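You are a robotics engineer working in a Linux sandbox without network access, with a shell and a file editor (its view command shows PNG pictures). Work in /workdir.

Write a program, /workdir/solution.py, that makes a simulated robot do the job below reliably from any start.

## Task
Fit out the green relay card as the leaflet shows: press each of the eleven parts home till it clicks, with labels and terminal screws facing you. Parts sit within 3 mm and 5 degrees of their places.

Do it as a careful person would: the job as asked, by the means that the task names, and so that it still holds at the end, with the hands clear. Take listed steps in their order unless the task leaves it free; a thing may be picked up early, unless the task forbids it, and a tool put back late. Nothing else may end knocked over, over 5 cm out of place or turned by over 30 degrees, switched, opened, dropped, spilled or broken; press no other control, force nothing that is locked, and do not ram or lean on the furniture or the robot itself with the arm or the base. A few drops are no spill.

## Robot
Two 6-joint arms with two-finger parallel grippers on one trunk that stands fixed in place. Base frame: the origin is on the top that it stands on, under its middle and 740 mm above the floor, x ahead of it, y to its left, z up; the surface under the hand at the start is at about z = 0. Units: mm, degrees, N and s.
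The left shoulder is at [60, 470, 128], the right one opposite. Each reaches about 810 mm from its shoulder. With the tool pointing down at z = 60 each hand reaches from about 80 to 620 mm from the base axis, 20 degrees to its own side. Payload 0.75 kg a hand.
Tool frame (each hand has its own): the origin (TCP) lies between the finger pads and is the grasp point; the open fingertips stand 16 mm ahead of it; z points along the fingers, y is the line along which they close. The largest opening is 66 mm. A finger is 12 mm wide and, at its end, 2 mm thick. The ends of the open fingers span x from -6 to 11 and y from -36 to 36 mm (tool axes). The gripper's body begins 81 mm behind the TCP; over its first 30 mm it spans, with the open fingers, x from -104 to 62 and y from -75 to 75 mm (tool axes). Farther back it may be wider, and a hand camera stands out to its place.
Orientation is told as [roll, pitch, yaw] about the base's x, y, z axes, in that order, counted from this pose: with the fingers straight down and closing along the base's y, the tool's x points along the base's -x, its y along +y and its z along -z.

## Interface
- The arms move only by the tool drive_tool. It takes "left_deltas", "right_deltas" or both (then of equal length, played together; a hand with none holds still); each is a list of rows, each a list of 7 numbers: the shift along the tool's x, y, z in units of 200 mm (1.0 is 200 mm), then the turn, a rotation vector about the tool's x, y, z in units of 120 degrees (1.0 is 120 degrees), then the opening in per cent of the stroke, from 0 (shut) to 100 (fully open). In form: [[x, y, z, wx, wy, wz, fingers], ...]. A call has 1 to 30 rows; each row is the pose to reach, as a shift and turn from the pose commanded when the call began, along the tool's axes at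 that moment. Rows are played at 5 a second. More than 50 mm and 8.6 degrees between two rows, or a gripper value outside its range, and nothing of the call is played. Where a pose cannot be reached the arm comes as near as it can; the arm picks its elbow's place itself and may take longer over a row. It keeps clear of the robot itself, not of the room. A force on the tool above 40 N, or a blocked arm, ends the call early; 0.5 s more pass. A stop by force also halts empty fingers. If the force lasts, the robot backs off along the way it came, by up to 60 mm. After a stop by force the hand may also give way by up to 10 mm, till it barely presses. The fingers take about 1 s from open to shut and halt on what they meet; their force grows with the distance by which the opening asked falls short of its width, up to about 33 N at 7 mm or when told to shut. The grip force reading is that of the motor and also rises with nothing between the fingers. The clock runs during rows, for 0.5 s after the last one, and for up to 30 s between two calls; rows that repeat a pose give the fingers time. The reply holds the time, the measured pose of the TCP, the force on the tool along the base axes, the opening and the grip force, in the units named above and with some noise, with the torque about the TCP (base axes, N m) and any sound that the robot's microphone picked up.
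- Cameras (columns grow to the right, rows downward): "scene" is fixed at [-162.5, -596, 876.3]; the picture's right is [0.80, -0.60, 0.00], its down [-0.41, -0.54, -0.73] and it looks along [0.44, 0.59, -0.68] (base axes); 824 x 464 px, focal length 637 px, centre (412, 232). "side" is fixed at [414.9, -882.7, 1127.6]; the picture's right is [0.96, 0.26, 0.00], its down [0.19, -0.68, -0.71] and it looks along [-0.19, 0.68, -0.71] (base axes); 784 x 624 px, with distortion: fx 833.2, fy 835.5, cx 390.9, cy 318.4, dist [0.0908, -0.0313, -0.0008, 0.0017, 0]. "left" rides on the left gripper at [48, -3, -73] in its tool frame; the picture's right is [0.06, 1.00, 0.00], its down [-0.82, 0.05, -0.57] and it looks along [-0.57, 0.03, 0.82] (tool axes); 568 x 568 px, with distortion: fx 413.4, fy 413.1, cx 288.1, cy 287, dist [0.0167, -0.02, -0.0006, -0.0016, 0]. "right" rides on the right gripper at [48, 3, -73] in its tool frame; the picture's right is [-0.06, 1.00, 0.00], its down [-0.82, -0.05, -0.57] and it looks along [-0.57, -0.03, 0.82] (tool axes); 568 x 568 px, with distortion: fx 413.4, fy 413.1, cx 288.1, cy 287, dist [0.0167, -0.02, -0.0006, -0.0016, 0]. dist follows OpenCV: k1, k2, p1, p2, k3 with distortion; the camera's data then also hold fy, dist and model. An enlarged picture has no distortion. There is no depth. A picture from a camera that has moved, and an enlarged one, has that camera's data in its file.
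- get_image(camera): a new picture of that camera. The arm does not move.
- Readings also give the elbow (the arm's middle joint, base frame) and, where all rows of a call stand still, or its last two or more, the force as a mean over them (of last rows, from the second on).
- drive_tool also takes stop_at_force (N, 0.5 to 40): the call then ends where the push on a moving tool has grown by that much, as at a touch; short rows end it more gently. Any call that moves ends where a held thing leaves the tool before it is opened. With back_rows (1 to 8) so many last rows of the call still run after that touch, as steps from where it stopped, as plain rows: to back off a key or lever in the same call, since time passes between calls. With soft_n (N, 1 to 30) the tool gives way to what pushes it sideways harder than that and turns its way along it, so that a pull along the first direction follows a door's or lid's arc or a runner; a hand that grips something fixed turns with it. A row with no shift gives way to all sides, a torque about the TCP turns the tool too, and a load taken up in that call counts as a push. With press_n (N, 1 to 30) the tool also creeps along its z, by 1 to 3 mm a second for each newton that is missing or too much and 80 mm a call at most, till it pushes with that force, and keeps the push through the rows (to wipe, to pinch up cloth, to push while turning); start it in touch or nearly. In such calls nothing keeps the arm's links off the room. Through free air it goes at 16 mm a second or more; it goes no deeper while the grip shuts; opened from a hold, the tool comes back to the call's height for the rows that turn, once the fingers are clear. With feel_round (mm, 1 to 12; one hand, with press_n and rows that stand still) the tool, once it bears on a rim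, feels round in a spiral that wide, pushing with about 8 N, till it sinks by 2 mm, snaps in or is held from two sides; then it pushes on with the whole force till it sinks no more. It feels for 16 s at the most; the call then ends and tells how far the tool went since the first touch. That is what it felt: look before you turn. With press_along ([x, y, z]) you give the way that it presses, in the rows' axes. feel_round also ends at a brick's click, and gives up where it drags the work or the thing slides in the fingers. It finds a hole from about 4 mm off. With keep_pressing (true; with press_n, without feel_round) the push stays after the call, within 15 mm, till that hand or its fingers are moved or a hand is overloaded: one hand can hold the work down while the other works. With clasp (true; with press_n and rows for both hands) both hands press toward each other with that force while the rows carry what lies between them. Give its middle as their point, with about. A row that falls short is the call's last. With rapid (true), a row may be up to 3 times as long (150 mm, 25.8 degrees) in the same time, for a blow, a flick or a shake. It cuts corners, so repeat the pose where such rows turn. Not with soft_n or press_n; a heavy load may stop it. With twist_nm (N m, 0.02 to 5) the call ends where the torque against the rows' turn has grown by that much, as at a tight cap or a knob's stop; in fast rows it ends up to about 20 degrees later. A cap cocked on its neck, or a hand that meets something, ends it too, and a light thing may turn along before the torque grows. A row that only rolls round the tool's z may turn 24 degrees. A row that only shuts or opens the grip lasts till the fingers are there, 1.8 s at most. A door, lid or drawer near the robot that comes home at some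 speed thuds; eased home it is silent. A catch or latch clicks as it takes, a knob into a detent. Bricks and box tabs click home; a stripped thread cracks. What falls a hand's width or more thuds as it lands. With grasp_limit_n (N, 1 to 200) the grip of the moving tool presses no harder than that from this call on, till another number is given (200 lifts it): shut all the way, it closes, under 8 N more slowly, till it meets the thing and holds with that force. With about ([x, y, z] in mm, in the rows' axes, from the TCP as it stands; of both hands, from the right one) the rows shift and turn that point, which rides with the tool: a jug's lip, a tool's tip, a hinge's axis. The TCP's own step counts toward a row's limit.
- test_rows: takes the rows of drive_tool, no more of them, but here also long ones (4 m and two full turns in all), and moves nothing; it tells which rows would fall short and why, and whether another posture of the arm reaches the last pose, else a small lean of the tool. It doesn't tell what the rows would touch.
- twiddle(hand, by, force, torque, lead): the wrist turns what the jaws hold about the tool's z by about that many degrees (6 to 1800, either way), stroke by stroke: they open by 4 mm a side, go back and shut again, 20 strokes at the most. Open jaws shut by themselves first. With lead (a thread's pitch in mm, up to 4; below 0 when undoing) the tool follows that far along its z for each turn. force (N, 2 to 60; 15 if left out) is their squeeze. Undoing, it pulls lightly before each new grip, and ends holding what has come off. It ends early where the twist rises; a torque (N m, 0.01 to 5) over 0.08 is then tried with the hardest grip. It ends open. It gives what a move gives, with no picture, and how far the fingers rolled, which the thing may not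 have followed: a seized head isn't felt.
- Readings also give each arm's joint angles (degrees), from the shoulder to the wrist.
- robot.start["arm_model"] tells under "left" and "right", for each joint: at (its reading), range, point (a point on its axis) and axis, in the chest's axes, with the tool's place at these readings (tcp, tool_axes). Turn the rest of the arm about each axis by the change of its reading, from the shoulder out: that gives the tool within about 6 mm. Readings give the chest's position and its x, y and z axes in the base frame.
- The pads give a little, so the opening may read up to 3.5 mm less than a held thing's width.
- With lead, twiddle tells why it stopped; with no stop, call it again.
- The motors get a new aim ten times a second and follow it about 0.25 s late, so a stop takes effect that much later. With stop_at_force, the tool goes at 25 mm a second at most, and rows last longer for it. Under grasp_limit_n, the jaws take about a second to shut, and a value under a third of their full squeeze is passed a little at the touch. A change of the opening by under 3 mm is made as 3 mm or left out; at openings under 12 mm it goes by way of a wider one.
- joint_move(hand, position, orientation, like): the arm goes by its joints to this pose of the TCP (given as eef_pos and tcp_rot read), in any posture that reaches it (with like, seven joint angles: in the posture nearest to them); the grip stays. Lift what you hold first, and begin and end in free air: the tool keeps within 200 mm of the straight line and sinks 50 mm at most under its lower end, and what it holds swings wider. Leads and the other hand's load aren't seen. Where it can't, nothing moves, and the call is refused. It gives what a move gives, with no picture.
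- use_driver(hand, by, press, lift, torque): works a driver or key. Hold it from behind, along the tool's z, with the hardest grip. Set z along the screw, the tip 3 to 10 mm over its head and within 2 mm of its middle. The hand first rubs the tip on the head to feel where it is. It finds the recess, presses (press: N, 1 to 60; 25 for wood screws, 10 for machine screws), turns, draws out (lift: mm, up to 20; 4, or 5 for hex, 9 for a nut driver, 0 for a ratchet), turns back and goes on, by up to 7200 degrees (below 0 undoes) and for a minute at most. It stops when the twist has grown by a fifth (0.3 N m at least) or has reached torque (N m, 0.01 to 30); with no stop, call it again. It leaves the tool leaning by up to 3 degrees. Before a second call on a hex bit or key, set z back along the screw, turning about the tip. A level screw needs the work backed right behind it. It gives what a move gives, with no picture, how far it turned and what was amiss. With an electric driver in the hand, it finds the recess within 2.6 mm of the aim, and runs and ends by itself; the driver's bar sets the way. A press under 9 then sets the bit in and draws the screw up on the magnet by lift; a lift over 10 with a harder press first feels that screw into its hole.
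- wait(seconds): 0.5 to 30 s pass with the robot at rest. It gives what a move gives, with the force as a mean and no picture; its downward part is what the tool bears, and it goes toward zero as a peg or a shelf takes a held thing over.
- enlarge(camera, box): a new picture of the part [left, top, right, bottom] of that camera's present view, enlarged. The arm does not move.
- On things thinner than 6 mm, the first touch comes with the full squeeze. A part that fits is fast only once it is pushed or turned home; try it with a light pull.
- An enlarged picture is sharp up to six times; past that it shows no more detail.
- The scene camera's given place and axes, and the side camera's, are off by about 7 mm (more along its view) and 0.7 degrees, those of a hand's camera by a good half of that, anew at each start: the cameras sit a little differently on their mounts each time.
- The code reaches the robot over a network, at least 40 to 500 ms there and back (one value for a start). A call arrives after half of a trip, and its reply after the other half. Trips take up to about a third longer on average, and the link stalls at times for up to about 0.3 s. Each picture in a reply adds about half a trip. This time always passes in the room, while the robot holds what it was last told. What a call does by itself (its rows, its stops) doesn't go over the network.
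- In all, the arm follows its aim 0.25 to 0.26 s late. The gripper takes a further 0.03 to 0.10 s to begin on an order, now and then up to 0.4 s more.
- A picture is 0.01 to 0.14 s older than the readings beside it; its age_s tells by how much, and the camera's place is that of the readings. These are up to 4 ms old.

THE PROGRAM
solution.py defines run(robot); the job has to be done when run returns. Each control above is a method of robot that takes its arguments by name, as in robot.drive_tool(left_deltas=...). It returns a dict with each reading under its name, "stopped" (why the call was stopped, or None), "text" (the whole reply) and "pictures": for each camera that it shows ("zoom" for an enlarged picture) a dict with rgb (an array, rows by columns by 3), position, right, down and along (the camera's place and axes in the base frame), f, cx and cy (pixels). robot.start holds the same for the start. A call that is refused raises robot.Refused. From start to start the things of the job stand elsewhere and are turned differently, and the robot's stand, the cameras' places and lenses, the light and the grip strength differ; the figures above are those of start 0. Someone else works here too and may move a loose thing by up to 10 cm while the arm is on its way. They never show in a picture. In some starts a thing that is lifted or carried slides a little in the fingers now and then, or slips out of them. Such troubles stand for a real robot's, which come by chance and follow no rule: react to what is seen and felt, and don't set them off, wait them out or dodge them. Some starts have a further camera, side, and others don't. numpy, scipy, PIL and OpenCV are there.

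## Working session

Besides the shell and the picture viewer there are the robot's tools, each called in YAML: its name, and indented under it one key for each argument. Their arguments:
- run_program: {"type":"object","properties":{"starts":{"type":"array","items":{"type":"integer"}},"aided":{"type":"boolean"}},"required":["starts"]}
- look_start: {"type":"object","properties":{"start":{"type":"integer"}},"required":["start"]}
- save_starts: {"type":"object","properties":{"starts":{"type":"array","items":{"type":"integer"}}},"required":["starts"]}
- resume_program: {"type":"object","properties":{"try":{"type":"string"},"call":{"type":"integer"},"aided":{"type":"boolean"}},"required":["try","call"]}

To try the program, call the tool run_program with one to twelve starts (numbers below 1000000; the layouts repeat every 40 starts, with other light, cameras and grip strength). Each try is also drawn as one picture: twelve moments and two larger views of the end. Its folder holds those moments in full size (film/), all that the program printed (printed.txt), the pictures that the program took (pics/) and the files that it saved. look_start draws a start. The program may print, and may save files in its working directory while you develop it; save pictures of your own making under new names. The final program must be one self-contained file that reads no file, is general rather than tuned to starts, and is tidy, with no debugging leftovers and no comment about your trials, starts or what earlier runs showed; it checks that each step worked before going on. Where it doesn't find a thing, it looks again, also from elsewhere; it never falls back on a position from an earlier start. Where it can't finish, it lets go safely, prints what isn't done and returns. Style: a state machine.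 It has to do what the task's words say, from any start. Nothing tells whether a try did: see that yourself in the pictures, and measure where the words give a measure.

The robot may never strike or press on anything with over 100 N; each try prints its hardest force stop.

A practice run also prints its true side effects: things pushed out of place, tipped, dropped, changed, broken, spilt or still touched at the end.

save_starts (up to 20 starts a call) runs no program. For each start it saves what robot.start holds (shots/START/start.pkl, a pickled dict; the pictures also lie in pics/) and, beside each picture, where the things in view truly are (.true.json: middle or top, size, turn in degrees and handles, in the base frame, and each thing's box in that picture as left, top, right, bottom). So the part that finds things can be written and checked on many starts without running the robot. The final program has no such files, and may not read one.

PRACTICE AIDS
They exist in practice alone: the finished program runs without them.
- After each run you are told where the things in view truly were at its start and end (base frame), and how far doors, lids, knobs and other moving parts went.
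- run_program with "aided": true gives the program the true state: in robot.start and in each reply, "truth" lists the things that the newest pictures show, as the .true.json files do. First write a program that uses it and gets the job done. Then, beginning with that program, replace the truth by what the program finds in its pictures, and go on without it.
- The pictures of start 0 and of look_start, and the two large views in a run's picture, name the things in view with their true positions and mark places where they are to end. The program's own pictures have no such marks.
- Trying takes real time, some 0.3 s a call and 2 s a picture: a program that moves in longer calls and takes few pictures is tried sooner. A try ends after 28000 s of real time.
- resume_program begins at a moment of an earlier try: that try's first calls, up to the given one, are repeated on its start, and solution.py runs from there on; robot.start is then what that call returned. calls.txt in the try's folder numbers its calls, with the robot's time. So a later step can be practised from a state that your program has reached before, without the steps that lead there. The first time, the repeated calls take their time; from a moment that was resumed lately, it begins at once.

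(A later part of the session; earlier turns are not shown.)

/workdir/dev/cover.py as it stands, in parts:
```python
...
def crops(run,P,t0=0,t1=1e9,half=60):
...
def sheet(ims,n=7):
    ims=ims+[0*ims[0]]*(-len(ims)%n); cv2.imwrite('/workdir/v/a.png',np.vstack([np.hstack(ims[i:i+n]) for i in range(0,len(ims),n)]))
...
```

```bash
cd /workdir && sed -n 2470,2679p solution.py; head -30 runs/061_start514/calls.txt | cut -c1-220; cat dev/tr.sh
```

```text
    refresh(bench, bench.look(arm), thing)
    goal = grounded(thing.shape, thing.frame) @ move.grasp
    arm.line_up(shift(0, 0, 13) @ goal, 1.2)
    arm.move(goal)
    if -arm.miss()[2] > 4:
        raise Trouble('the fingers did not get down beside its neighbour')
    arm.grip(0)
    held = inv(arm.tool) @ thing.frame
    if holding(arm, move.hold):
        arm.move(shift(way) @ arm.tool, stride=2)
        thing.frame = arm.tool @ held
    let_go(arm, move.opening)


# ---------------------------------------------------------------- the job

MOST_PICKS, MOST_MISSES, MOST_MISHAPS = 12, 5, 10


class State(Enum):
    SURVEY = auto()
    CHOOSE = auto()
    SEARCH = auto()
    INSPECT = auto()
    PICK = auto()
    MAKE_ROOM = auto()
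    SET_DOWN = auto()
    CARRY = auto()
    ENTER = auto()
    PRESS = auto()
    BACK_OUT = auto()
    RELEASE = auto()
    VERIFY = auto()
    PRESS_AGAIN = auto()
    RECOVER = auto()
    PUT_ASIDE = auto()
    LET_DOWN = auto()
    FINISH = auto()
    DONE = auto()


class Job:
    """The state machine.  Each state is the method of its name, which gives the next state."""

    def __init__(self, robot):
        self.bench, self.state, self.failed = Bench(robot), State.SURVEY, None
        self.setbacks = Trouble, robot.Refused, ValueError, cv2.error  # the last two: a picture made no sense
        self.waiting = 2 * self.bench.parts  # what is given up gets a second turn at the end
        self.part = self.seat = self.last_seen = self.arm = self.move = self.load = self.slide = None
        self.picks = self.searches = self.misses = self.presses = self.mishaps = 0
        self.failures = []

    def step(self):
        try:
            self.state = getattr(self, self.state.name.lower())()
        except self.setbacks as setback:
            print(f'{self.part.kind.name if self.part else "work place"}: {setback}')
            self.mishaps += 1
            self.failed, self.state = self.state, State.RECOVER

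    def survey(self):
        survey(self.bench)
        return State.CHOOSE

    def choose(self):
        if not self.waiting:
            return State.FINISH
        self.part = self.waiting.pop(0)
        covered = [part for part in self.bench.parts if part.kind.name in self.part.kind.covers]
        if self.part.home or not all(part.home for part in covered):
            return State.CHOOSE
        self.seat, self.last_seen = self.bench.card @ shift(self.part.seat), self.bench.card[:3, 3]
        self.failures, self.picks, self.searches, self.mishaps = [], 0, 0, 0
        return State.SEARCH

    def search(self):
        if self.part.frame is None:
            self.searches += 1
            search(self.bench, self.part, self.last_seen, self.searches - 1)
        return State.INSPECT

    def inspect(self):
        place = self.part.middle
        if not self.searches:
            self.last_seen = place
        if not inspect(self.bench, self.part):
            self.bench.refuted.append((self.part.kind, place))
            self.part.frame = None
            raise Trouble('it is not where it was thought to be')
        self.searches = 0
        if is_in(self.part.kind, seat_error(self.part.kind, self.part.frame, self.seat)) and self.presses < 3:
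            return State.PRESS_AGAIN
        return State.PICK if self.picks < MOST_PICKS else State.CHOOSE

    def pick(self):
        self.picks, self.presses = self.picks + 1, 0
        self.move = Planner(self.bench, self.part, self.seat, self.failures).next_move()
        self.slide = plan_slide(self.bench, self.part) if self.move is None or self.mishaps > 3 else None
        if self.slide:
            return State.MAKE_ROOM
        if self.move is None:
            raise Trouble('the fingers have no room to take it')
        self.arm = self.move.arm
        self.failures.append((self.arm, self.part.frame @ self.move.grasp))
        self.load = pick(self.bench, self.part, self.move)
        self.part.frame = None
        return State.CARRY if self.move.seats else State.SET_DOWN

    def make_room(self):
        slide(self.bench, *self.slide)
        return State.INSPECT

    def bring_over_target(self, height, beside=0):
        self.bench.go(self.arm, shift(height * EZ + beside) @ self.move.target @ inv(self.load.frame), self.load)

    def set_down(self):
        self.bring_over_target(18)
        check_load(self.bench, self.move, self.part.kind, self.load)
        set_down(self.part, self.move, self.load)
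        self.load = None
        return State.INSPECT

    def carry(self):
        self.bring_over_target(self.part.kind.travel + 10, self.seat[:3, :3] @ self.part.kind.stage)
        self.misses = 0
        return State.ENTER

    def enter(self):
        align(self.bench, self.move, self.part.kind, self.load, self.misses)
        return State.PRESS if enter(self.move, self.part.kind, self.load) else State.BACK_OUT

    def press(self):
        kind = self.part.kind
        bear_down(self.arm, apply(self.load.frame, kind.crown), kind.force)
        error = seat_error(kind, self.arm.tool @ self.load.frame, self.seat)
        may_have_tipped = kind.force < 10 and (self.misses > 0 or norm(error[:2]) > 1.5)
        stands = is_in(kind, error) and error[2] < 3.5 and not may_have_tipped
        return State.RELEASE if has_clicked(self.arm) or stands else State.BACK_OUT

    def back_out(self):
        self.misses += 1
        back_out(self.move, self.part.kind, self.load)
        if has_clicked(self.arm):
            return State.RELEASE
        if self.misses == MOST_MISSES:
            raise Trouble('it does not go into its socket')
        if any(self.part.kind.stage):
            above = shift(0, 0, 8) @ self.arm.tool
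            self.arm.move(above, shift(self.seat[:3, :3] @ self.part.kind.stage) @ above)
        return State.ENTER

    def release(self):
        self.part.frame = self.seat if has_clicked(self.arm) else self.arm.tool @ self.load.frame
        self.load = None
        let_go(self.arm, self.move.hold.width + 6)
        return State.VERIFY

    def verify(self):
        error = measure_seat(self.bench, self.arm, self.part, self.seat)
        if has_clicked(self.arm) and (error is None or norm(error[:3]) < 5):
            self.part.frame, self.part.home = self.seat, True
            return State.CHOOSE
        return State.INSPECT

    def press_again(self):
        self.presses += 1
        self.arm = press_by_fingertips(self.bench, self.part)
        return State.VERIFY

    def recover(self):
        """Decides how to free the hand after a setback, and how to go on."""
        if self.mishaps > MOST_MISHAPS + 3:
            return State.FINISH
        if self.load and has_clicked(self.arm):
            return State.RELEASE
        if self.load and self.arm.opening == 0 and self.arm.gap > 1:
            return State.LET_DOWN if self.failed is State.PUT_ASIDE else State.PUT_ASIDE
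        if self.load:
            self.last_seen, self.load = self.arm.tool[:3, 3], None
        if self.part is None:
            return State.SURVEY if self.mishaps < 3 else State.FINISH
        return State.SEARCH if self.mishaps < MOST_MISHAPS else State.CHOOSE

    def put_aside(self):
        self.move.target = resting_place(self.bench, self.arm, self.part.kind, self.load)
        self.bring_over_target(25)
        set_down(self.part, self.move, self.load)
        return State.RECOVER

    def let_down(self):
        put_down_here(self.bench, self.arm, self.load)
        return State.RECOVER

    def finish(self):
        for arm in self.bench.arms:
            try:
                if self.load and arm is self.arm:
                    put_down_here(self.bench, arm, self.load)
                self.bench.park(arm)
            except self.setbacks as setback:
                print(f'The {arm.side} hand is not back at its place: {setback}')
        missing = [part.kind.name for part in self.bench.parts if not part.home]
        print('Not fitted: ' + ', '.join(missing) if missing else 'All eleven parts are home.')
        return State.DONE


def run(robot):
    job = Job(robot)
    while job.state is not State.DONE:
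        job.step()
1 1.9 s joint_move
2 4.1 s joint_move
3 7.0 s drive_tool
4 8.0 s joint_move
5 9.2 s wait
6 9.4 s enlarge
7 15.3 s drive_tool
8 16.2 s joint_move
9 17.5 s wait
10 17.7 s enlarge
11 23.0 s drive_tool
12 24.0 s joint_move
13 25.2 s wait
14 25.4 s enlarge
15 28.3 s drive_tool
16 29.2 s joint_move
17 30.4 s wait
18 30.7 s enlarge
19 34.1 s drive_tool
20 35.1 s joint_move
21 36.3 s wait
22 36.5 s enlarge
23 38.7 s drive_tool
24 39.6 s joint_move
25 40.8 s wait
26 41.0 s enlarge
27 44.1 s drive_tool
28 45.0 s joint_move
29 46.3 s wait
30 46.5 s enlarge
#!/bin/bash
# context before each trouble: run, lines before
for d in /workdir/runs/$1*; do echo "=== $d"; grep -v -E "snap [0-9]+ |== (CHOOSE|SEARCH|ENTER|PRESS |RELEASE|VERIFY|RECOVER|SET_DOWN|BACK|INSP|PICK|CARRY)|lifted|register q=0.00" $d/log.txt | sed -E 's/^ *[0-9]+ //; s/stopped=None//; s/trim=\[[^]]*\] //; s/support=[0-9.]+//; s/terminal block/t/; s/the hand was stopped//' | grep -B${2:-5} -A${3:-0} -E "TROUBLE|Traceback" | cut -c1-135; done
```

run_program:
  starts: [517,519,520,521,522,523,524,544]

```text
start 517: the program ran to its end; ended at 845 s after 517 calls; force stops 0; side effects: none; picture: runs/062_start517/film.png
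truly, at the start (base frame, mm): plug-in relay middle [145.0, 277.0, 21.0], turned 0.0 degrees; plug-in relay middle [195.0, 363.0, 21.0], turned 156.0 degrees; plug-in relay middle [387.0, 169.0, 21.0], turned -180.0 degrees; timer module middle [144.0, 127.0, 24.0], turned 166.0 degrees; processor module middle [379.0, 401.0, 11.0], turned -147.0 degrees; orange terminal block middle [214.0, -265.0, 12.0], turned -53.0 degrees; green terminal block middle [319.0, -70.0, 8.0], turned -180.0 degrees; grey terminal block middle [360.0, -40.0, 12.0], turned -65.0 degrees; red fuse middle [437.0, -243.0, 3.0], turned 29.0 degrees; beige fuse middle [398.0, 89.0, 3.0], turned 109.0 degrees; fuse cover middle [117.0, -93.0, 16.0], turned 106.0 degrees; parts holder middle [310.0, -135.0, 7.0], turned -90.0 degrees; leaflet middle [541.0, 70.0, 133.0], turned -90.0 degrees; scrap tray middle [280.0, -365.0, 15.0], turned -90.0 degrees; clogged element middle [390.0, -440.0, 18.0], turned 90.0 degrees
truly, at the end (base frame, mm): plug-in relay middle [310.0, 99.0, 41.0], turned -90.0 degrees; plug-in relay middle [310.0, -17.0, 41.0], turned -90.0 degrees; plug-in relay middle [310.0, 157.0, 41.0], turned -90.0 degrees; timer module middle [310.0, 41.0, 44.0], turned -90.0 degrees; processor module middle [252.0, 15.0, 27.0], turned -90.0 degrees; orange terminal block middle [189.0, 155.0, 31.0], turned -90.0 degrees; green terminal block middle [189.0, 90.0, 31.0], turned -90.0 degrees; grey terminal block middle [189.0, 5.0, 31.0], turned -90.0 degrees; red fuse middle [252.0, 145.0, 31.0], turned 90.0 degrees; beige fuse middle [252.0, 119.0, 31.0], turned 90.0 degrees; fuse cover middle [252.0, 132.0, 32.0], turned 90.0 degrees; clogged element middle [390.0, -440.0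, 18.0], turned 90.0 degrees; scrap tray middle [280.0, -365.0, 15.0], turned -90.0 degrees; leaflet middle [541.0, -560.0, 133.0], turned -90.0 degrees; parts holder middle [310.0, -135.0, 7.0], turned -90.0 degrees
processor module: the hand was stopped on its way: stopped in row 6 (left hand): the held thing left the tool; the commanded pose is now the measured one
beige fuse: the hand was stopped on its way: stopped in row 11 (left hand): the held thing left the tool; the commanded pose is now the measured one
All eleven parts are home.

start 519: the program ran to its end; ended at 735 s after 456 calls; force stops 0; side effects: none; picture: runs/062_start519/film.png
truly, at the start (base frame, mm): plug-in relay middle [446.0, 404.0, 21.0], turned -132.0 degrees; plug-in relay middle [218.0, 367.0, 21.0], turned -121.0 degrees; plug-in relay middle [164.0, 302.0, 21.0], turned 175.0 degrees; timer module middle [403.0, 345.0, 24.0], turned -32.0 degrees; processor module middle [272.0, 477.0, 11.0], turned -9.0 degrees; orange terminal block middle [406.0, 64.0, 8.0], turned -8.0 degrees; green terminal block middle [127.0, 5.0, 8.0], turned 33.0 degrees; grey terminal block middle [188.0, 154.0, 8.0], turned -74.0 degrees; red fuse middle [137.0, -187.0, 3.0], turned -130.0 degrees; beige fuse middle [286.0, -98.0, 3.0], turned 82.0 degrees; fuse cover middle [151.0, 123.0, 16.0], turned 89.0 degrees; clogged element middle [440.0, -390.0, 18.0], turned 90.0 degrees; leaflet middle [591.0, -510.0, 133.0], turned -90.0 degrees; scrap tray middle [330.0, -315.0, 15.0], turned -90.0 degrees; parts holder middle [310.0, -135.0, 7.0], turned -91.0 degrees
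truly, at the end (base frame, mm): plug-in relay middle [360.0, 207.0, 41.0], turned -90.0 degrees; plug-in relay middle [360.0, 33.0, 41.0], turned -90.0 degrees; plug-in relay middle [360.0, 149.0, 41.0], turned -90.0 degrees; timer module middle [360.0, 91.0, 44.0], turned -90.0 degrees; processor module middle [302.0, 65.0, 27.0], turned -90.0 degrees; orange terminal block middle [239.0, 205.0, 31.0], turned -90.0 degrees; green terminal block middle [239.0, 140.0, 31.0], turned -90.0 degrees; grey terminal block middle [239.0, 55.0, 31.0], turned -90.0 degrees; red fuse middle [302.0, 195.0, 32.0], turned -89.0 degrees; beige fuse middle [302.0, 169.0, 32.0], turned -90.0 degrees; fuse cover middle [302.0, 182.0, 32.0], turned 90.0 degrees; clogged element middle [440.0, -390.0, 18.0], turned 90.0 degrees; scrap tray middle [330.0, -315.0, 15.0], turned -90.0 degrees; leaflet middle [591.0, -510.0, 133.0], turned -90.0 degrees; parts holder middle [310.0, -135.0, 7.0], turned -91.0 degrees
All eleven parts are home.

start 520: the program ran to its end; ended at 718 s after 435 calls; force stops 0; side effects: none; picture: runs/062_start520/film.png
truly, at the start (base frame, mm): plug-in relay middle [412.0, 376.0, 21.0], turned -79.0 degrees; plug-in relay middle [170.0, 252.0, 21.0], turned 99.0 degrees; plug-in relay middle [200.0, 390.0, 21.0], turned -32.0 degrees; timer module middle [345.0, 341.0, 24.0], turned 84.0 degrees; processor module middle [376.0, 270.0, 11.0], turned 11.0 degrees; orange terminal block middle [366.0, -32.0, 12.0], turned -176.0 degrees; green terminal block middle [141.0, -98.0, 8.0], turned -123.0 degrees; grey terminal block middle [242.0, -202.0, 12.0], turned -157.0 degrees; red fuse middle [122.0, -1.0, 3.0], turned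 149.0 degrees; beige fuse middle [167.0, -162.0, 3.0], turned -67.0 degrees; fuse cover middle [377.0, 117.0, 16.0], turned 30.0 degrees; clogged element middle [390.0, -440.0, 18.0], turned 90.0 degrees; leaflet middle [541.0, -560.0, 133.0], turned -90.0 degrees; scrap tray middle [280.0, -365.0, 15.0], turned -90.0 degrees; parts holder middle [310.0, -135.0, 7.0], turned -90.0 degrees
truly, at the end (base frame, mm): plug-in relay middle [310.0, 99.0, 41.0], turned -90.0 degrees; plug-in relay middle [310.0, 157.0, 41.0], turned -90.0 degrees; plug-in relay middle [310.0, -17.0, 41.0], turned -90.0 degrees; timer module middle [310.0, 41.0, 44.0], turned -90.0 degrees; processor module middle [252.0, 15.0, 27.0], turned -90.0 degrees; orange terminal block middle [189.0, 155.0, 31.0], turned -90.0 degrees; green terminal block middle [189.0, 90.0, 31.0], turned -90.0 degrees; grey terminal block middle [189.0, 5.0, 31.0], turned -90.0 degrees; red fuse middle [252.0, 145.0, 31.0], turned -90.0 degrees; beige fuse middle [252.0, 119.0, 31.0], turned 90.0 degrees; fuse cover middle [252.0, 132.0, 32.0], turned 90.0 degrees; clogged element middle [390.0, -440.0, 18.0], turned 90.0 degrees; scrap tray middle [280.0, -365.0, 15.0], turned -90.0 degrees; leaflet middle [541.0, -560.0, 133.0], turned -90.0 degrees; parts holder middle [310.0, -135.0, 7.0], turned -90.0 degrees
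All eleven parts are home.

start 521: the program ran to its end; ended at 966 s after 583 calls; force stops 0; side effects: none; picture: runs/062_start521/film.png
truly, at the start (base frame, mm): plug-in relay middle [94.0, 122.0, 21.0], turned -151.0 degrees; plug-in relay middle [506.0, 343.0, 21.0], turned 137.0 degrees; plug-in relay middle [385.0, 85.0, 21.0], turned 112.0 degrees; timer module middle [170.0, 350.0, 24.0], turned -11.0 degrees; processor module middle [151.0, 246.0, 11.0], turned 71.0 degrees; orange terminal block middle [353.0, -188.0, 12.0], turned 48.0 degrees; green terminal block middle [414.0, -4.0, 8.0], turned 122.0 degrees; grey terminal block middle [304.0, -209.0, 12.0], turned 82.0 degrees; red fuse middle [271.0, -74.0, 4.0], turned -176.0 degrees; beige fuse middle [358.0, -66.0, 3.0], turned 14.0 degrees; fuse cover middle [425.0, -213.0, 16.0], turned -122.0 degrees; parts holder middle [310.0, -135.0, 7.0], turned -90.0 degrees; leaflet middle [541.0, 70.0, 133.0], turned -90.0 degrees; scrap tray middle [280.0, -365.0, 15.0], turned -90.0 degrees; clogged element middle [390.0, -440.0, 18.0], turned 90.0 degrees
truly, at the end (base frame, mm): plug-in relay middle [310.0, -17.0, 41.0], turned -90.0 degrees; plug-in relay middle [310.0, 157.0, 41.0], turned -90.0 degrees; plug-in relay middle [310.0, 99.0, 41.0], turned -90.0 degrees; timer module middle [310.0, 41.0, 44.0], turned -90.0 degrees; processor module middle [252.0, 15.0, 27.0], turned -90.0 degrees; orange terminal block middle [189.0, 155.0, 31.0], turned -90.0 degrees; green terminal block middle [189.0, 90.0, 31.0], turned -90.0 degrees; grey terminal block middle [189.0, 5.0, 31.0], turned -90.0 degrees; red fuse middle [252.0, 145.0, 31.0], turned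 -90.0 degrees; beige fuse middle [252.0, 119.0, 31.0], turned 89.0 degrees; fuse cover middle [252.0, 132.0, 32.0], turned -90.0 degrees; clogged element middle [390.0, -440.0, 18.0], turned 90.0 degrees; scrap tray middle [280.0, -365.0, 15.0], turned -90.0 degrees; leaflet middle [541.0, -560.0, 133.0], turned -90.0 degrees; parts holder middle [310.0, -137.0, 7.0], turned -89.0 degrees
red fuse: the fingers did not get down beside it
grey terminal block: it no longer lies as it did
grey terminal block: it is not where it was thought to be
All eleven parts are home.

start 522: the program ran to its end; ended at 947 s after 528 calls; force stops 0; side effects: none; picture: runs/062_start522/film.png
truly, at the start (base frame, mm): plug-in relay middle [178.0, 347.0, 21.0], turned 97.0 degrees; plug-in relay middle [293.0, 402.0, 21.0], turned -2.0 degrees; plug-in relay middle [403.0, 330.0, 21.0], turned -60.0 degrees; timer module middle [209.0, 435.0, 24.0], turned 101.0 degrees; processor module middle [308.0, 307.0, 11.0], turned 7.0 degrees; orange terminal block middle [382.0, -172.0, 12.0], turned 96.0 degrees; green terminal block middle [425.0, 28.0, 8.0], turned 157.0 degrees; grey terminal block middle [457.0, 245.0, 12.0], turned 44.0 degrees; red fuse middle [128.0, -50.0, 3.0], turned 113.0 degrees; beige fuse middle [445.0, 92.0, 3.0], turned -148.0 degrees; fuse cover middle [120.0, 82.0, 16.0], turned 21.0 degrees; clogged element middle [440.0, -390.0, 18.0], turned 90.0 degrees; leaflet middle [591.0, -510.0, 133.0], turned -90.0 degrees; scrap tray middle [330.0, -315.0, 15.0], turned -90.0 degrees; parts holder middle [360.0, -85.0, 7.0], turned -90.0 degrees
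truly, at the end (base frame, mm): plug-in relay middle [360.0, 33.0, 41.0], turned -90.0 degrees; plug-in relay middle [360.0, 207.0, 41.0], turned -90.0 degrees; plug-in relay middle [360.0, 149.0, 41.0], turned -90.0 degrees; timer module middle [360.0, 91.0, 44.0], turned -90.0 degrees; processor module middle [302.0, 65.0, 27.0], turned -90.0 degrees; orange terminal block middle [239.0, 205.0, 31.0], turned -90.0 degrees; green terminal block middle [239.0, 140.0, 31.0], turned -90.0 degrees; grey terminal block middle [239.0, 55.0, 31.0], turned -90.0 degrees; red fuse middle [302.0, 195.0, 31.0], turned -90.0 degrees; beige fuse middle [302.0, 169.0, 32.0], turned 90.0 degrees; fuse cover middle [302.0, 182.0, 32.0], turned -90.0 degrees; clogged element middle [440.0, -390.0, 18.0], turned 90.0 degrees; scrap tray middle [330.0, -315.0, 15.0], turned -90.0 degrees; leaflet middle [591.0, -510.0, 133.0], turned -90.0 degrees; parts holder middle [360.0, -85.0, 7.0], turned -90.0 degrees
beige fuse: the hand was stopped on its way: stopped in row 27 (left hand): the held thing left the tool; the commanded pose is now the measured one
All eleven parts are home.

start 523: the program ran to its end; ended at 886 s after 532 calls; force stops 0; side effects: none; picture: runs/062_start523/film.png
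truly, at the start (base frame, mm): plug-in relay middle [214.0, 320.0, 21.0], turned 154.0 degrees; plug-in relay middle [96.0, 327.0, 21.0], turned -57.0 degrees; plug-in relay middle [324.0, 365.0, 21.0], turned 114.0 degrees; timer module middle [390.0, 27.0, 24.0], turned -128.0 degrees; processor module middle [374.0, 441.0, 11.0], turned -170.0 degrees; orange terminal block middle [432.0, -195.0, 12.0], turned -7.0 degrees; green terminal block middle [118.0, -218.0, 8.0], turned -64.0 degrees; grey terminal block middle [532.0, -207.0, 12.0], turned 90.0 degrees; red fuse middle [318.0, -235.0, 3.0], turned 107.0 degrees; beige fuse middle [319.0, -96.0, 3.0], turned 150.0 degrees; fuse cover middle [392.0, -296.0, 16.0], turned -116.0 degrees; parts holder middle [274.0, -140.0, 7.0], turned -86.0 degrees; leaflet middle [552.0, 62.0, 133.0], turned -90.0 degrees; scrap tray middle [280.0, -365.0, 15.0], turned -90.0 degrees; clogged element middle [390.0, -440.0, 18.0], turned 90.0 degrees
truly, at the end (base frame, mm): plug-in relay middle [310.0, -17.0, 41.0], turned -90.0 degrees; plug-in relay middle [310.0, 99.0, 41.0], turned -90.0 degrees; plug-in relay middle [310.0, 157.0, 41.0], turned -90.0 degrees; timer module middle [310.0, 41.0, 44.0], turned -90.0 degrees; processor module middle [252.0, 15.0, 27.0], turned -90.0 degrees; orange terminal block middle [189.0, 155.0, 31.0], turned -90.0 degrees; green terminal block middle [189.0, 90.0, 31.0], turned -90.0 degrees; grey terminal block middle [189.0, 5.0, 31.0], turned -90.0 degrees; red fuse middle [252.0, 145.0, 31.0], turned 90.0 degrees; fuse cover middle [252.0, 132.0, 32.0], turned -90.0 degrees; clogged element middle [390.0, -440.0, 18.0], turned 90.0 degrees; scrap tray middle [280.0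, -365.0, 15.0], turned -90.0 degrees; leaflet middle [541.0, -560.0, 133.0], turned -90.0 degrees; parts holder middle [274.0, -140.0, 7.0], turned -86.0 degrees
green terminal block: it no longer lies as it did
All eleven parts are home.

start 524: the program ran to its end; ended at 752 s after 458 calls; force stops 0; side effects: none; picture: runs/062_start524/film.png
truly, at the start (base frame, mm): plug-in relay middle [135.0, 112.0, 21.0], turned 176.0 degrees; plug-in relay middle [198.0, 282.0, 21.0], turned -74.0 degrees; plug-in relay middle [384.0, 388.0, 21.0], turned -166.0 degrees; timer module middle [399.0, 332.0, 24.0], turned -153.0 degrees; processor module middle [464.0, 105.0, 11.0], turned -88.0 degrees; orange terminal block middle [415.0, 1.0, 12.0], turned 112.0 degrees; green terminal block middle [224.0, -166.0, 8.0], turned -21.0 degrees; grey terminal block middle [74.0, -61.0, 12.0], turned 70.0 degrees; red fuse middle [410.0, 154.0, 3.0], turned 11.0 degrees; beige fuse middle [342.0, -187.0, 3.0], turned 129.0 degrees; fuse cover middle [412.0, -215.0, 16.0], turned -158.0 degrees; parts holder middle [360.0, -85.0, 7.0], turned -90.0 degrees; leaflet middle [591.0, 120.0, 133.0], turned -90.0 degrees; scrap tray middle [330.0, -315.0, 15.0], turned -90.0 degrees; clogged element middle [440.0, -390.0, 18.0], turned 90.0 degrees
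truly, at the end (base frame, mm): plug-in relay middle [360.0, 33.0, 41.0], turned -90.0 degrees; plug-in relay middle [360.0, 149.0, 41.0], turned -90.0 degrees; plug-in relay middle [360.0, 207.0, 41.0], turned -90.0 degrees; timer module middle [360.0, 91.0, 44.0], turned -90.0 degrees; processor module middle [302.0, 65.0, 27.0], turned -90.0 degrees; orange terminal block middle [239.0, 205.0, 31.0], turned -90.0 degrees; green terminal block middle [239.0, 140.0, 31.0], turned -90.0 degrees; grey terminal block middle [239.0, 55.0, 31.0], turned -90.0 degrees; red fuse middle [302.0, 195.0, 31.0], turned -90.0 degrees; fuse cover middle [302.0, 182.0, 32.0], turned 90.0 degrees; clogged element middle [440.0, -390.0, 18.0], turned 90.0 degrees; scrap tray middle [330.0, -315.0, 15.0], turned -90.0 degrees; leaflet middle [591.0, -510.0, 133.0], turned -90.0 degrees
All eleven parts are home.

start 544: the program ran to its end; ended at 887 s after 524 calls; force stops 0; side effects: none; picture: runs/062_start544/film.png
truly, at the start (base frame, mm): plug-in relay middle [142.0, 159.0, 21.0], turned 84.0 degrees; plug-in relay middle [444.0, 332.0, 21.0], turned 169.0 degrees; plug-in relay middle [380.0, 74.0, 21.0], turned 16.0 degrees; timer module middle [271.0, 398.0, 24.0], turned -124.0 degrees; processor module middle [295.0, 277.0, 11.0], turned 144.0 degrees; orange terminal block middle [330.0, -202.0, 12.0], turned 82.0 degrees; green terminal block middle [228.0, -167.0, 8.0], turned -178.0 degrees; grey terminal block middle [389.0, 218.0, 12.0], turned 148.0 degrees; red fuse middle [301.0, -65.0, 3.0], turned -17.0 degrees; beige fuse middle [110.0, 110.0, 3.0], turned 179.0 degrees; fuse cover middle [264.0, -197.0, 16.0], turned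 8.0 degrees; parts holder middle [277.0, -106.0, 7.0], turned -76.0 degrees; leaflet middle [541.0, 70.0, 133.0], turned -90.0 degrees; scrap tray middle [280.0, -365.0, 15.0], turned -90.0 degrees; clogged element middle [390.0, -440.0, 18.0], turned 90.0 degrees
truly, at the end (base frame, mm): plug-in relay middle [310.0, -17.0, 41.0], turned -90.0 degrees; plug-in relay middle [310.0, 157.0, 41.0], turned -90.0 degrees; plug-in relay middle [310.0, 99.0, 41.0], turned -90.0 degrees; timer module middle [310.0, 41.0, 44.0], turned -90.0 degrees; processor module middle [252.0, 15.0, 27.0], turned -90.0 degrees; orange terminal block middle [189.0, 155.0, 31.0], turned -90.0 degrees; green terminal block middle [189.0, 90.0, 31.0], turned -90.0 degrees; grey terminal block middle [189.0, 5.0, 31.0], turned -90.0 degrees; red fuse middle [252.0, 145.0, 31.0], turned -90.0 degrees; beige fuse middle [252.0, 119.0, 31.0], turned -90.0 degrees; fuse cover middle [252.0, 132.0, 32.0], turned 90.0 degrees; clogged element middle [390.0, -440.0, 18.0], turned 90.0 degrees; scrap tray middle [280.0, -365.0, 15.0], turned -90.0 degrees; leaflet middle [541.0, -560.0, 133.0], turned -90.0 degrees; parts holder middle [266.0, -118.0, 7.0], turned -76.0 degrees
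All eleven parts are home.
```

```bash
cd /workdir/dev && cat cover.py; ls ../runs/062_start523/pics | wc -l; ls ../runs/062_start523/pics | head -6; ls ../runs/062_start523/pics | tail -4; cat ../runs/062_start523/pics/$(ls ../runs/062_start523/pics | grep json | tail -1) | head -c 900
```

```text
# cover.py RUN x,y,z [t0 t1]: crops round a point from all hand pictures that hold it
import sys,glob,json,cv2,numpy as np
def crops(run,P,t0=0,t1=1e9,half=60):
    d='/workdir/runs/'+run.replace('_','_start'); P=np.array(P,float)
    calls=[(int(l.split()[0]),float(l.split()[1])) for l in open(d+'/calls.txt') if 'enlarge' in l]
    files=sorted(glob.glob(d+'/pics/*_zoom.png'),key=lambda f:int(f.split('/')[-1].split('_')[0])); out=[]
    for (c,t),f in zip(calls,files):
        if not t0<=t<=t1: continue
        j=json.load(open(f.replace('.png','.json'))); v=P-j['position']; z=v@j['along']; u=np.array([v@j['right'],v@j['down']])*j['f']/z+(j['cx'],j['cy'])
        im=cv2.imread(f)
        if z<0 or u.min()<-10 or u.max()>im.shape[0]+10: continue
        sc=100/(half*j['f']/z); im=cv2.warpAffine(im,np.array([[sc,0,100-sc*u[0]],[0,sc,100-sc*u[1]]]),(200,200),flags=cv2.INTER_CUBIC)
        cv2.putText(im,f'{run[4:]} #{c} {t:.0f}s',(2,12),0,.42,(0,255,255),1); out.append(im)
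    return out
def sheet(ims,n=7):
    ims=ims+[0*ims[0]]*(-len(ims)%n); cv2.imwrite('/workdir/v/a.png',np.vstack([np.hstack(ims[i:i+n]) for i in range(0,len(ims),n)]))
if __name__=='__main__':
    sheet(crops(sys.argv[1],eval(sys.argv[2]),*map(float,sys.argv[3:])))
180
000_left.json
000_left.png
000_right.json
000_right.png
000_scene.json
000_scene.png
570_zoom.json
570_zoom.png
581_zoom.json
581_zoom.png
{"position": [190.5, 78.3, 142.3], "right": [-0.9943, 0.0675, 0.0832], "down": [0.1065, 0.5396, 0.8352], "along": [0.0114, 0.8393, -0.5437], "f": 596.1, "cx": 302.6, "cy": 413.4, "age_s": 0.03}
```

```bash
cd /workdir/dev && python -c "
from cover import *
a=crops('062_523',(252,132,32),230,520,half=38)
b=crops('062_524',(302,182,32),190,430,half=38)
print(len(a),len(b))
pick=lambda l,n:[l[int(i*(len(l)-1)/(n-1))] for i in range(n)] if len(l)>n else l+[0*l[0]]*(n-len(l))
sheet(pick(a,14)+pick(b,14))
"
```

```text
6 6
```

View /workdir/v/a.png

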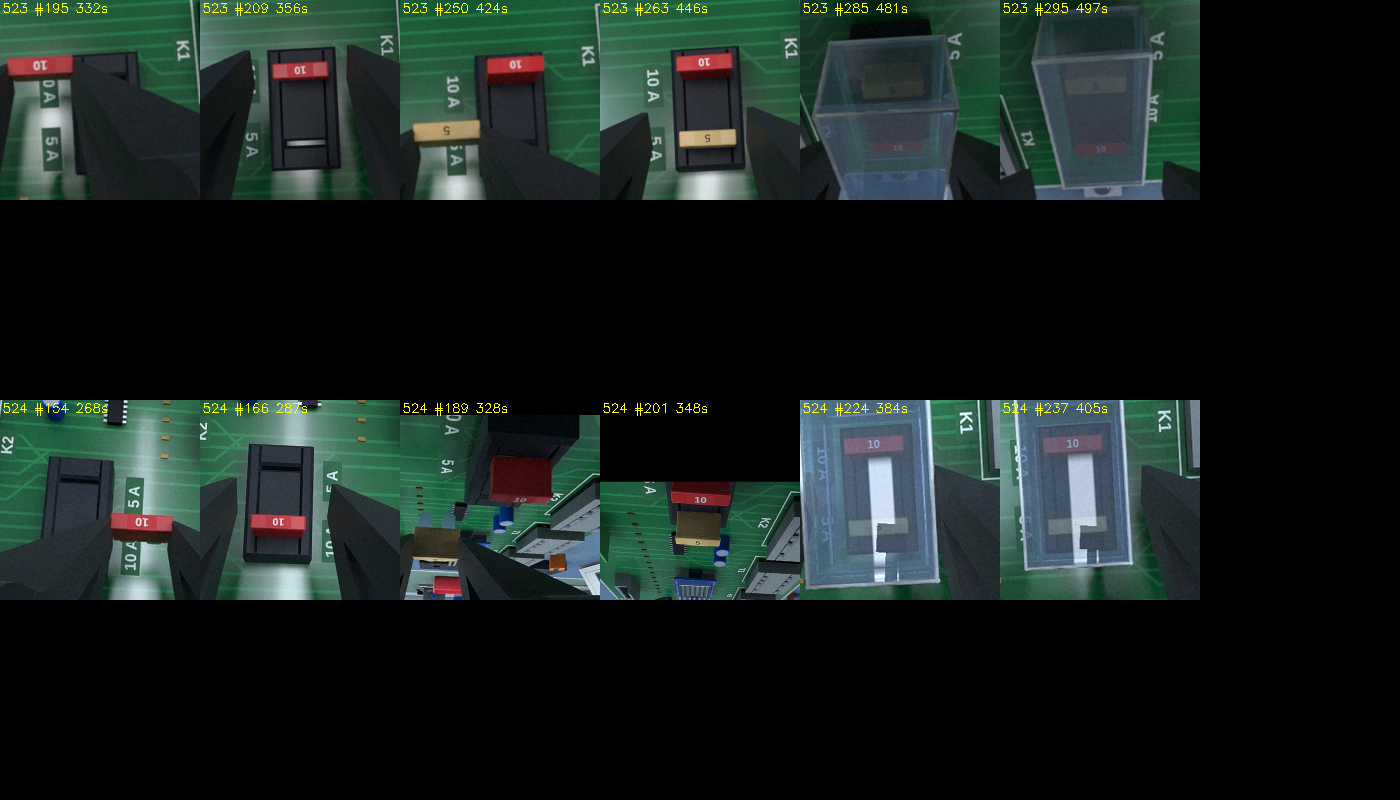

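run_program:
  starts: [525,526,527,528,529,530,531,532]

```text
start 525: the program ran to its end; ended at 843 s after 514 calls; force stops 0; side effects: none; picture: runs/063_start525/film.png
truly, at the start (base frame, mm): plug-in relay middle [414.0, 351.0, 21.0], turned -105.0 degrees; plug-in relay middle [166.0, 268.0, 21.0], turned -31.0 degrees; plug-in relay middle [421.0, 221.0, 21.0], turned 63.0 degrees; timer module middle [334.0, 343.0, 24.0], turned 27.0 degrees; processor module middle [194.0, 459.0, 11.0], turned 148.0 degrees; orange terminal block middle [135.0, 97.0, 12.0], turned -87.0 degrees; green terminal block middle [471.0, -110.0, 8.0], turned 174.0 degrees; grey terminal block middle [104.0, 47.0, 12.0], turned -95.0 degrees; red fuse middle [200.0, 66.0, 3.0], turned -142.0 degrees; beige fuse middle [479.0, -219.0, 3.0], turned 38.0 degrees; fuse cover middle [365.0, -163.0, 16.0], turned 109.0 degrees; parts holder middle [360.0, -85.0, 7.0], turned -90.0 degrees; leaflet middle [581.0, 153.0, 133.0], turned -90.0 degrees; scrap tray middle [330.0, -315.0, 15.0], turned -90.0 degrees
truly, at the end (base frame, mm): plug-in relay middle [360.0, 149.0, 41.0], turned -90.0 degrees; plug-in relay middle [360.0, 33.0, 41.0], turned -90.0 degrees; plug-in relay middle [360.0, 207.0, 41.0], turned -90.0 degrees; timer module middle [360.0, 91.0, 44.0], turned -90.0 degrees; processor module middle [302.0, 65.0, 27.0], turned -90.0 degrees; orange terminal block middle [239.0, 205.0, 31.0], turned -90.0 degrees; green terminal block middle [239.0, 140.0, 31.0], turned -90.0 degrees; grey terminal block middle [239.0, 55.0, 31.0], turned -90.0 degrees; red fuse middle [302.0, 195.0, 31.0], turned -90.0 degrees; beige fuse middle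 [302.0, 169.0, 31.0], turned 90.0 degrees; fuse cover middle [302.0, 182.0, 32.0], turned 90.0 degrees; clogged element middle [440.0, -390.0, 18.0], turned 90.0 degrees; scrap tray middle [330.0, -315.0, 15.0], turned -90.0 degrees; leaflet middle [591.0, -510.0, 133.0], turned -90.0 degrees; leaflet middle [581.0, 153.0, 133.0], turned -90.0 degrees
red fuse: it has slipped out of the fingers
All eleven parts are home.

start 526: the program ran to its end; ended at 762 s after 472 calls; force stops 0; side effects: none; picture: runs/063_start526/film.png
truly, at the start (base frame, mm): plug-in relay middle [138.0, 268.0, 21.0], turned 91.0 degrees; plug-in relay middle [321.0, 279.0, 21.0], turned 93.0 degrees; plug-in relay middle [388.0, 57.0, 21.0], turned -178.0 degrees; timer module middle [67.0, 293.0, 24.0], turned 54.0 degrees; processor module middle [390.0, 289.0, 11.0], turned -105.0 degrees; orange terminal block middle [436.0, -258.0, 12.0], turned -4.0 degrees; green terminal block middle [224.0, -85.0, 8.0], turned 72.0 degrees; grey terminal block middle [141.0, -180.0, 12.0], turned -47.0 degrees; red fuse middle [398.0, -80.0, 3.0], turned -161.0 degrees; beige fuse middle [181.0, -133.0, 3.0], turned 98.0 degrees; fuse cover middle [146.0, -239.0, 16.0], turned -170.0 degrees; parts holder middle [310.0, -135.0, 7.0], turned -90.0 degrees; leaflet middle [536.0, 51.0, 133.0], turned -89.0 degrees; scrap tray middle [280.0, -365.0, 15.0], turned -90.0 degrees; clogged element middle [390.0, -440.0, 18.0], turned 90.0 degrees
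truly, at the end (base frame, mm): plug-in relay middle [310.0, -17.0, 41.0], turned -90.0 degrees; plug-in relay middle [310.0, 99.0, 41.0], turned -90.0 degrees; plug-in relay middle [310.0, 157.0, 41.0], turned -90.0 degrees; timer module middle [310.0, 41.0, 44.0], turned -90.0 degrees; processor module middle [252.0, 15.0, 27.0], turned -90.0 degrees; orange terminal block middle [189.0, 155.0, 31.0], turned -90.0 degrees; green terminal block middle [189.0, 90.0, 31.0], turned -90.0 degrees; grey terminal block middle [189.0, 5.0, 31.0], turned -90.0 degrees; red fuse middle [252.0, 145.0, 31.0], turned 90.0 degrees; beige fuse middle [252.0, 119.0, 31.0], turned 90.0 degrees; fuse cover middle [252.0, 132.0, 32.0], turned -90.0 degrees; clogged element middle [390.0, -440.0, 18.0], turned 90.0 degrees; scrap tray middle [280.0, -365.0, 15.0], turned -90.0 degrees; leaflet middle [541.0, -560.0, 133.0], turned -90.0 degrees; parts holder middle [310.0, -135.0, 7.0], turned -90.0 degrees
All eleven parts are home.

start 527: the program ran to its end; ended at 804 s after 456 calls; force stops 0; side effects: none; picture: runs/063_start527/film.png
truly, at the start (base frame, mm): plug-in relay middle [350.0, 297.0, 21.0], turned 140.0 degrees; plug-in relay middle [340.0, 372.0, 21.0], turned -109.0 degrees; plug-in relay middle [113.0, 184.0, 21.0], turned 46.0 degrees; timer module middle [376.0, 202.0, 24.0], turned 123.0 degrees; processor module middle [157.0, 319.0, 11.0], turned -60.0 degrees; orange terminal block middle [367.0, -285.0, 12.0], turned -39.0 degrees; green terminal block middle [95.0, 48.0, 8.0], turned 158.0 degrees; grey terminal block middle [373.0, 19.0, 12.0], turned 168.0 degrees; red fuse middle [141.0, -16.0, 3.0], turned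 164.0 degrees; beige fuse middle [380.0, 87.0, 3.0], turned 115.0 degrees; fuse cover middle [134.0, -147.0, 16.0], turned 124.0 degrees; clogged element middle [390.0, -440.0, 18.0], turned 90.0 degrees; leaflet middle [541.0, -560.0, 133.0], turned -90.0 degrees; scrap tray middle [280.0, -365.0, 15.0], turned -90.0 degrees; parts holder middle [310.0, -135.0, 7.0], turned -90.0 degrees; leaflet middle [548.0, 109.0, 133.0], turned -89.0 degrees
truly, at the end (base frame, mm): plug-in relay middle [310.0, 99.0, 41.0], turned -90.0 degrees; plug-in relay middle [310.0, 157.0, 41.0], turned -90.0 degrees; plug-in relay middle [310.0, -17.0, 41.0], turned -90.0 degrees; timer module middle [310.0, 41.0, 44.0], turned -90.0 degrees; processor module middle [252.0, 15.0, 27.0], turned -90.0 degrees; orange terminal block middle [189.0, 155.0, 31.0], turned -90.0 degrees; green terminal block middle [189.0, 90.0, 31.0], turned -90.0 degrees; grey terminal block middle [189.0, 5.0, 31.0], turned -90.0 degrees; red fuse middle [252.0, 145.0, 32.0], turned -90.0 degrees; beige fuse middle [252.0, 119.0, 31.0], turned -90.0 degrees; fuse cover middle [252.0, 132.0, 32.0], turned 90.0 degrees; clogged element middle [390.0, -440.0, 18.0], turned 90.0 degrees; scrap tray middle [280.0, -365.0, 15.0], turned -90.0 degrees; leaflet middle [541.0, -560.0, 133.0], turned -90.0 degrees; parts holder middle [310.0, -135.0, 7.0], turned -90.0 degrees
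All eleven parts are home.

start 528: the program ran to its end; ended at 842 s after 455 calls; force stops 0; side effects: none; picture: runs/063_start528/film.png
truly, at the start (base frame, mm): plug-in relay middle [244.0, 485.0, 21.0], turned 52.0 degrees; plug-in relay middle [342.0, 304.0, 21.0], turned 123.0 degrees; plug-in relay middle [202.0, 335.0, 21.0], turned 142.0 degrees; timer module middle [339.0, 371.0, 24.0], turned 164.0 degrees; processor module middle [340.0, 469.0, 11.0], turned 54.0 degrees; orange terminal block middle [126.0, -88.0, 12.0], turned -180.0 degrees; green terminal block middle [407.0, 86.0, 14.0], turned -164.0 degrees; grey terminal block middle [436.0, 230.0, 12.0], turned -21.0 degrees; red fuse middle [246.0, -21.0, 3.0], turned -103.0 degrees; beige fuse middle [445.0, 29.0, 3.0], turned -102.0 degrees; fuse cover middle [174.0, -37.0, 16.0], turned 108.0 degrees; parts holder middle [360.0, -85.0, 7.0], turned -90.0 degrees; leaflet middle [584.0, 99.0, 133.0], turned -93.0 degrees; scrap tray middle [330.0, -315.0, 15.0], turned -90.0 degrees
truly, at the end (base frame, mm): plug-in relay middle [360.0, 149.0, 41.0], turned -90.0 degrees; plug-in relay middle [360.0, 207.0, 41.0], turned -90.0 degrees; plug-in relay middle [360.0, 33.0, 41.0], turned -89.0 degrees; timer module middle [360.0, 91.0, 44.0], turned -90.0 degrees; processor module middle [302.0, 65.0, 27.0], turned -90.0 degrees; orange terminal block middle [239.0, 205.0, 31.0], turned -90.0 degrees; green terminal block middle [239.0, 140.0, 31.0], turned -90.0 degrees; grey terminal block middle [239.0, 55.0, 31.0], turned -90.0 degrees; red fuse middle [302.0, 195.0, 31.0], turned 90.0 degrees; beige fuse middle [302.0, 169.0, 31.0], turned 90.0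 degrees; fuse cover middle [302.0, 182.0, 32.0], turned 90.0 degrees; clogged element middle [440.0, -390.0, 18.0], turned 90.0 degrees; scrap tray middle [330.0, -315.0, 15.0], turned -90.0 degrees; leaflet middle [591.0, -510.0, 133.0], turned -90.0 degrees
beige fuse: it no longer lies as it did
beige fuse: it is not where it was thought to be
All eleven parts are home.

start 529: the program ran to its end; ended at 765 s after 477 calls; force stops 0; side effects: none; picture: runs/063_start529/film.png
truly, at the start (base frame, mm): plug-in relay middle [453.0, 31.0, 21.0], turned 96.0 degrees; plug-in relay middle [458.0, 201.0, 21.0], turned -64.0 degrees; plug-in relay middle [156.0, 353.0, 21.0], turned 79.0 degrees; timer module middle [135.0, 266.0, 24.0], turned -155.0 degrees; processor module middle [196.0, 284.0, 11.0], turned -104.0 degrees; orange terminal block middle [204.0, -194.0, 12.0], turned 68.0 degrees; green terminal block middle [292.0, -276.0, 8.0], turned 16.0 degrees; grey terminal block middle [448.0, -248.0, 12.0], turned 123.0 degrees; red fuse middle [354.0, -202.0, 3.0], turned -83.0 degrees; beige fuse middle [316.0, -194.0, 3.0], turned -111.0 degrees; fuse cover middle [178.0, -89.0, 16.0], turned -56.0 degrees; parts holder middle [360.0, -135.0, 7.0], turned -90.0 degrees; leaflet middle [599.0, 96.0, 133.0], turned -90.0 degrees; scrap tray middle [330.0, -365.0, 15.0], turned -90.0 degrees; clogged element middle [440.0, -440.0, 18.0], turned 90.0 degrees
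truly, at the end (base frame, mm): plug-in relay middle [360.0, 157.0, 41.0], turned -90.0 degrees; plug-in relay middle [360.0, 99.0, 41.0], turned -90.0 degrees; plug-in relay middle [360.0, -17.0, 41.0], turned -90.0 degrees; timer module middle [360.0, 41.0, 44.0], turned -90.0 degrees; processor module middle [302.0, 15.0, 27.0], turned -90.0 degrees; orange terminal block middle [239.0, 155.0, 31.0], turned -90.0 degrees; green terminal block middle [239.0, 90.0, 31.0], turned -90.0 degrees; grey terminal block middle [239.0, 5.0, 31.0], turned -90.0 degrees; red fuse middle [302.0, 145.0, 32.0], turned -90.0 degrees; beige fuse middle [302.0, 119.0, 31.0], turned 91.0 degrees; fuse cover middle [302.0, 132.0, 32.0], turned -90.0 degrees; scrap tray middle [330.0, -365.0, 15.0], turned -90.0 degrees; clogged element middle [440.0, -440.0, 18.0], turned 90.0 degrees; leaflet middle [591.0, -560.0, 133.0], turned -90.0 degrees; parts holder middle [360.0, -135.0, 7.0], turned -90.0 degrees
All eleven parts are home.

start 530: the program ran to its end; ended at 985 s after 567 calls; force stops 0; side effects: none; picture: runs/063_start530/film.png
truly, at the start (base frame, mm): plug-in relay middle [119.0, 253.0, 21.0], turned 53.0 degrees; plug-in relay middle [236.0, 429.0, 21.0], turned 105.0 degrees; plug-in relay middle [412.0, 247.0, 21.0], turned 85.0 degrees; timer module middle [312.0, 342.0, 24.0], turned 127.0 degrees; processor module middle [430.0, 369.0, 11.0], turned -64.0 degrees; orange terminal block middle [112.0, -45.0, 12.0], turned 8.0 degrees; green terminal block middle [375.0, -192.0, 8.0], turned -99.0 degrees; grey terminal block middle [193.0, -78.0, 12.0], turned 156.0 degrees; red fuse middle [314.0, -178.0, 3.0], turned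 179.0 degrees; beige fuse middle [258.0, -36.0, 3.0], turned 56.0 degrees; fuse cover middle [133.0, 39.0, 16.0], turned 72.0 degrees; parts holder middle [360.0, -85.0, 7.0], turned -90.0 degrees; leaflet middle [593.0, 156.0, 133.0], turned -88.0 degrees; scrap tray middle [330.0, -315.0, 15.0], turned -90.0 degrees
truly, at the end (base frame, mm): plug-in relay middle [360.0, 33.0, 41.0], turned -90.0 degrees; plug-in relay middle [360.0, 149.0, 41.0], turned -90.0 degrees; plug-in relay middle [360.0, 207.0, 41.0], turned -90.0 degrees; timer module middle [360.0, 91.0, 44.0], turned -90.0 degrees; processor module middle [302.0, 65.0, 27.0], turned -90.0 degrees; orange terminal block middle [239.0, 205.0, 31.0], turned -90.0 degrees; green terminal block middle [239.0, 140.0, 31.0], turned -90.0 degrees; grey terminal block middle [239.0, 55.0, 31.0], turned -90.0 degrees; red fuse middle [302.0, 195.0, 31.0], turned 90.0 degrees; beige fuse middle [302.0, 169.0, 31.0], turned 90.0 degrees; fuse cover middle [302.0, 182.0, 32.0], turned 90.0 degrees; scrap tray middle [330.0, -315.0, 15.0], turned -90.0 degrees; clogged element middle [440.0, -390.0, 18.0], turned 90.0 degrees; leaflet middle [591.0, -510.0, 133.0], turned -90.0 degrees
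red fuse: it no longer lies as it did
red fuse: it is not where it was thought to be
beige fuse: it has slid too far in the fingers
grey terminal block: it no longer lies as it did
All eleven parts are home.

start 531: the program ran to its end; ended at 829 s after 495 calls; force stops 0; side effects: none; picture: runs/063_start531/film.png
truly, at the start (base frame, mm): plug-in relay middle [227.0, 275.0, 21.0], turned -117.0 degrees; plug-in relay middle [272.0, 383.0, 21.0], turned 146.0 degrees; plug-in relay middle [399.0, 237.0, 21.0], turned 13.0 degrees; timer module middle [118.0, 276.0, 24.0], turned -77.0 degrees; processor module middle [436.0, 396.0, 11.0], turned -23.0 degrees; orange terminal block middle [106.0, -74.0, 12.0], turned 23.0 degrees; green terminal block middle [220.0, -289.0, 8.0], turned 80.0 degrees; grey terminal block middle [337.0, -215.0, 12.0], turned 13.0 degrees; red fuse middle [346.0, 229.0, 3.0], turned 142.0 degrees; beige fuse middle [375.0, 179.0, 3.0], turned 98.0 degrees; fuse cover middle [139.0, -230.0, 16.0], turned 118.0 degrees; parts holder middle [310.0, -135.0, 7.0], turned -90.0 degrees; leaflet middle [541.0, 70.0, 133.0], turned -90.0 degrees; scrap tray middle [280.0, -365.0, 15.0], turned -90.0 degrees
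truly, at the end (base frame, mm): plug-in relay middle [310.0, 157.0, 41.0], turned -90.0 degrees; plug-in relay middle [310.0, 99.0, 41.0], turned -90.0 degrees; plug-in relay middle [310.0, -17.0, 41.0], turned -90.0 degrees; timer module middle [310.0, 41.0, 44.0], turned -90.0 degrees; processor module middle [252.0, 15.0, 27.0], turned -90.0 degrees; orange terminal block middle [189.0, 155.0, 31.0], turned -90.0 degrees; green terminal block middle [189.0, 90.0, 31.0], turned -90.0 degrees; grey terminal block middle [189.0, 5.0, 31.0], turned -90.0 degrees; red fuse middle [252.0, 145.0, 32.0], turned 90.0 degrees; beige fuse middle [252.0, 119.0, 31.0], turned 90.0 degrees; fuse cover middle [252.0, 132.0, 32.0], turned 90.0 degrees; clogged element middle [390.0, -440.0, 18.0], turned 90.0 degrees; scrap tray middle [280.0, -365.0, 15.0], turned -90.0 degrees; leaflet middle [541.0, -560.0, 133.0], turned -90.0 degrees; parts holder middle [310.0, -135.0, 7.0], turned -90.0 degrees
beige fuse: it no longer lies as it did
beige fuse: it is not where it was thought to be
All eleven parts are home.

start 532: the program ran to its end; ended at 1146 s after 571 calls; force stops 0; side effects: none; picture: runs/063_start532/film.png
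truly, at the start (base frame, mm): plug-in relay middle [282.0, 276.0, 21.0], turned -123.0 degrees; plug-in relay middle [120.0, 316.0, 21.0], turned -31.0 degrees; plug-in relay middle [167.0, 193.0, 21.0], turned -155.0 degrees; timer module middle [355.0, 284.0, 24.0], turned 129.0 degrees; processor module middle [367.0, 511.0, 11.0], turned 67.0 degrees; orange terminal block middle [155.0, -54.0, 12.0], turned -98.0 degrees; green terminal block middle [198.0, -85.0, 8.0], turned 18.0 degrees; grey terminal block middle [107.0, -59.0, 12.0], turned 67.0 degrees; red fuse middle [179.0, 42.0, 3.0], turned -11.0 degrees; beige fuse middle [367.0, -27.0, 3.0], turned 139.0 degrees; fuse cover middle [125.0, 73.0, 16.0], turned -61.0 degrees; clogged element middle [440.0, -390.0, 18.0], turned 90.0 degrees; leaflet middle [591.0, -510.0, 133.0], turned -90.0 degrees; scrap tray middle [330.0, -315.0, 15.0], turned -90.0 degrees; leaflet middle [540.0, 213.0, 133.0], turned -86.0 degrees; parts holder middle [360.0, -85.0, 7.0], turned -90.0 degrees
truly, at the end (base frame, mm): plug-in relay middle [360.0, 207.0, 41.0], turned -90.0 degrees; plug-in relay middle [360.0, 149.0, 41.0], turned -90.0 degrees; plug-in relay middle [360.0, 33.0, 41.0], turned -90.0 degrees; timer module middle [360.0, 91.0, 44.0], turned -90.0 degrees; processor module middle [302.0, 65.0, 27.0], turned -90.0 degrees; orange terminal block middle [239.0, 205.0, 31.0], turned -90.0 degrees; green terminal block middle [239.0, 140.0, 31.0], turned -90.0 degrees; grey terminal block middle [239.0, 55.0, 31.0], turned -90.0 degrees; red fuse middle [302.0, 195.0, 31.0], turned -89.0 degrees; beige fuse middle [302.0, 169.0, 31.0], turned 91.0 degrees; fuse cover middle [302.0, 182.0,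 32.0], turned 90.0 degrees; scrap tray middle [330.0, -315.0, 15.0], turned -90.0 degrees; clogged element middle [440.0, -390.0, 18.0], turned 90.0 degrees; leaflet middle [591.0, -510.0, 133.0], turned -90.0 degrees; leaflet middle [540.0, 213.0, 133.0], turned -86.0 degrees
relay: it no longer lies as it did
relay: it is not where it was thought to be
All eleven parts are home.
```

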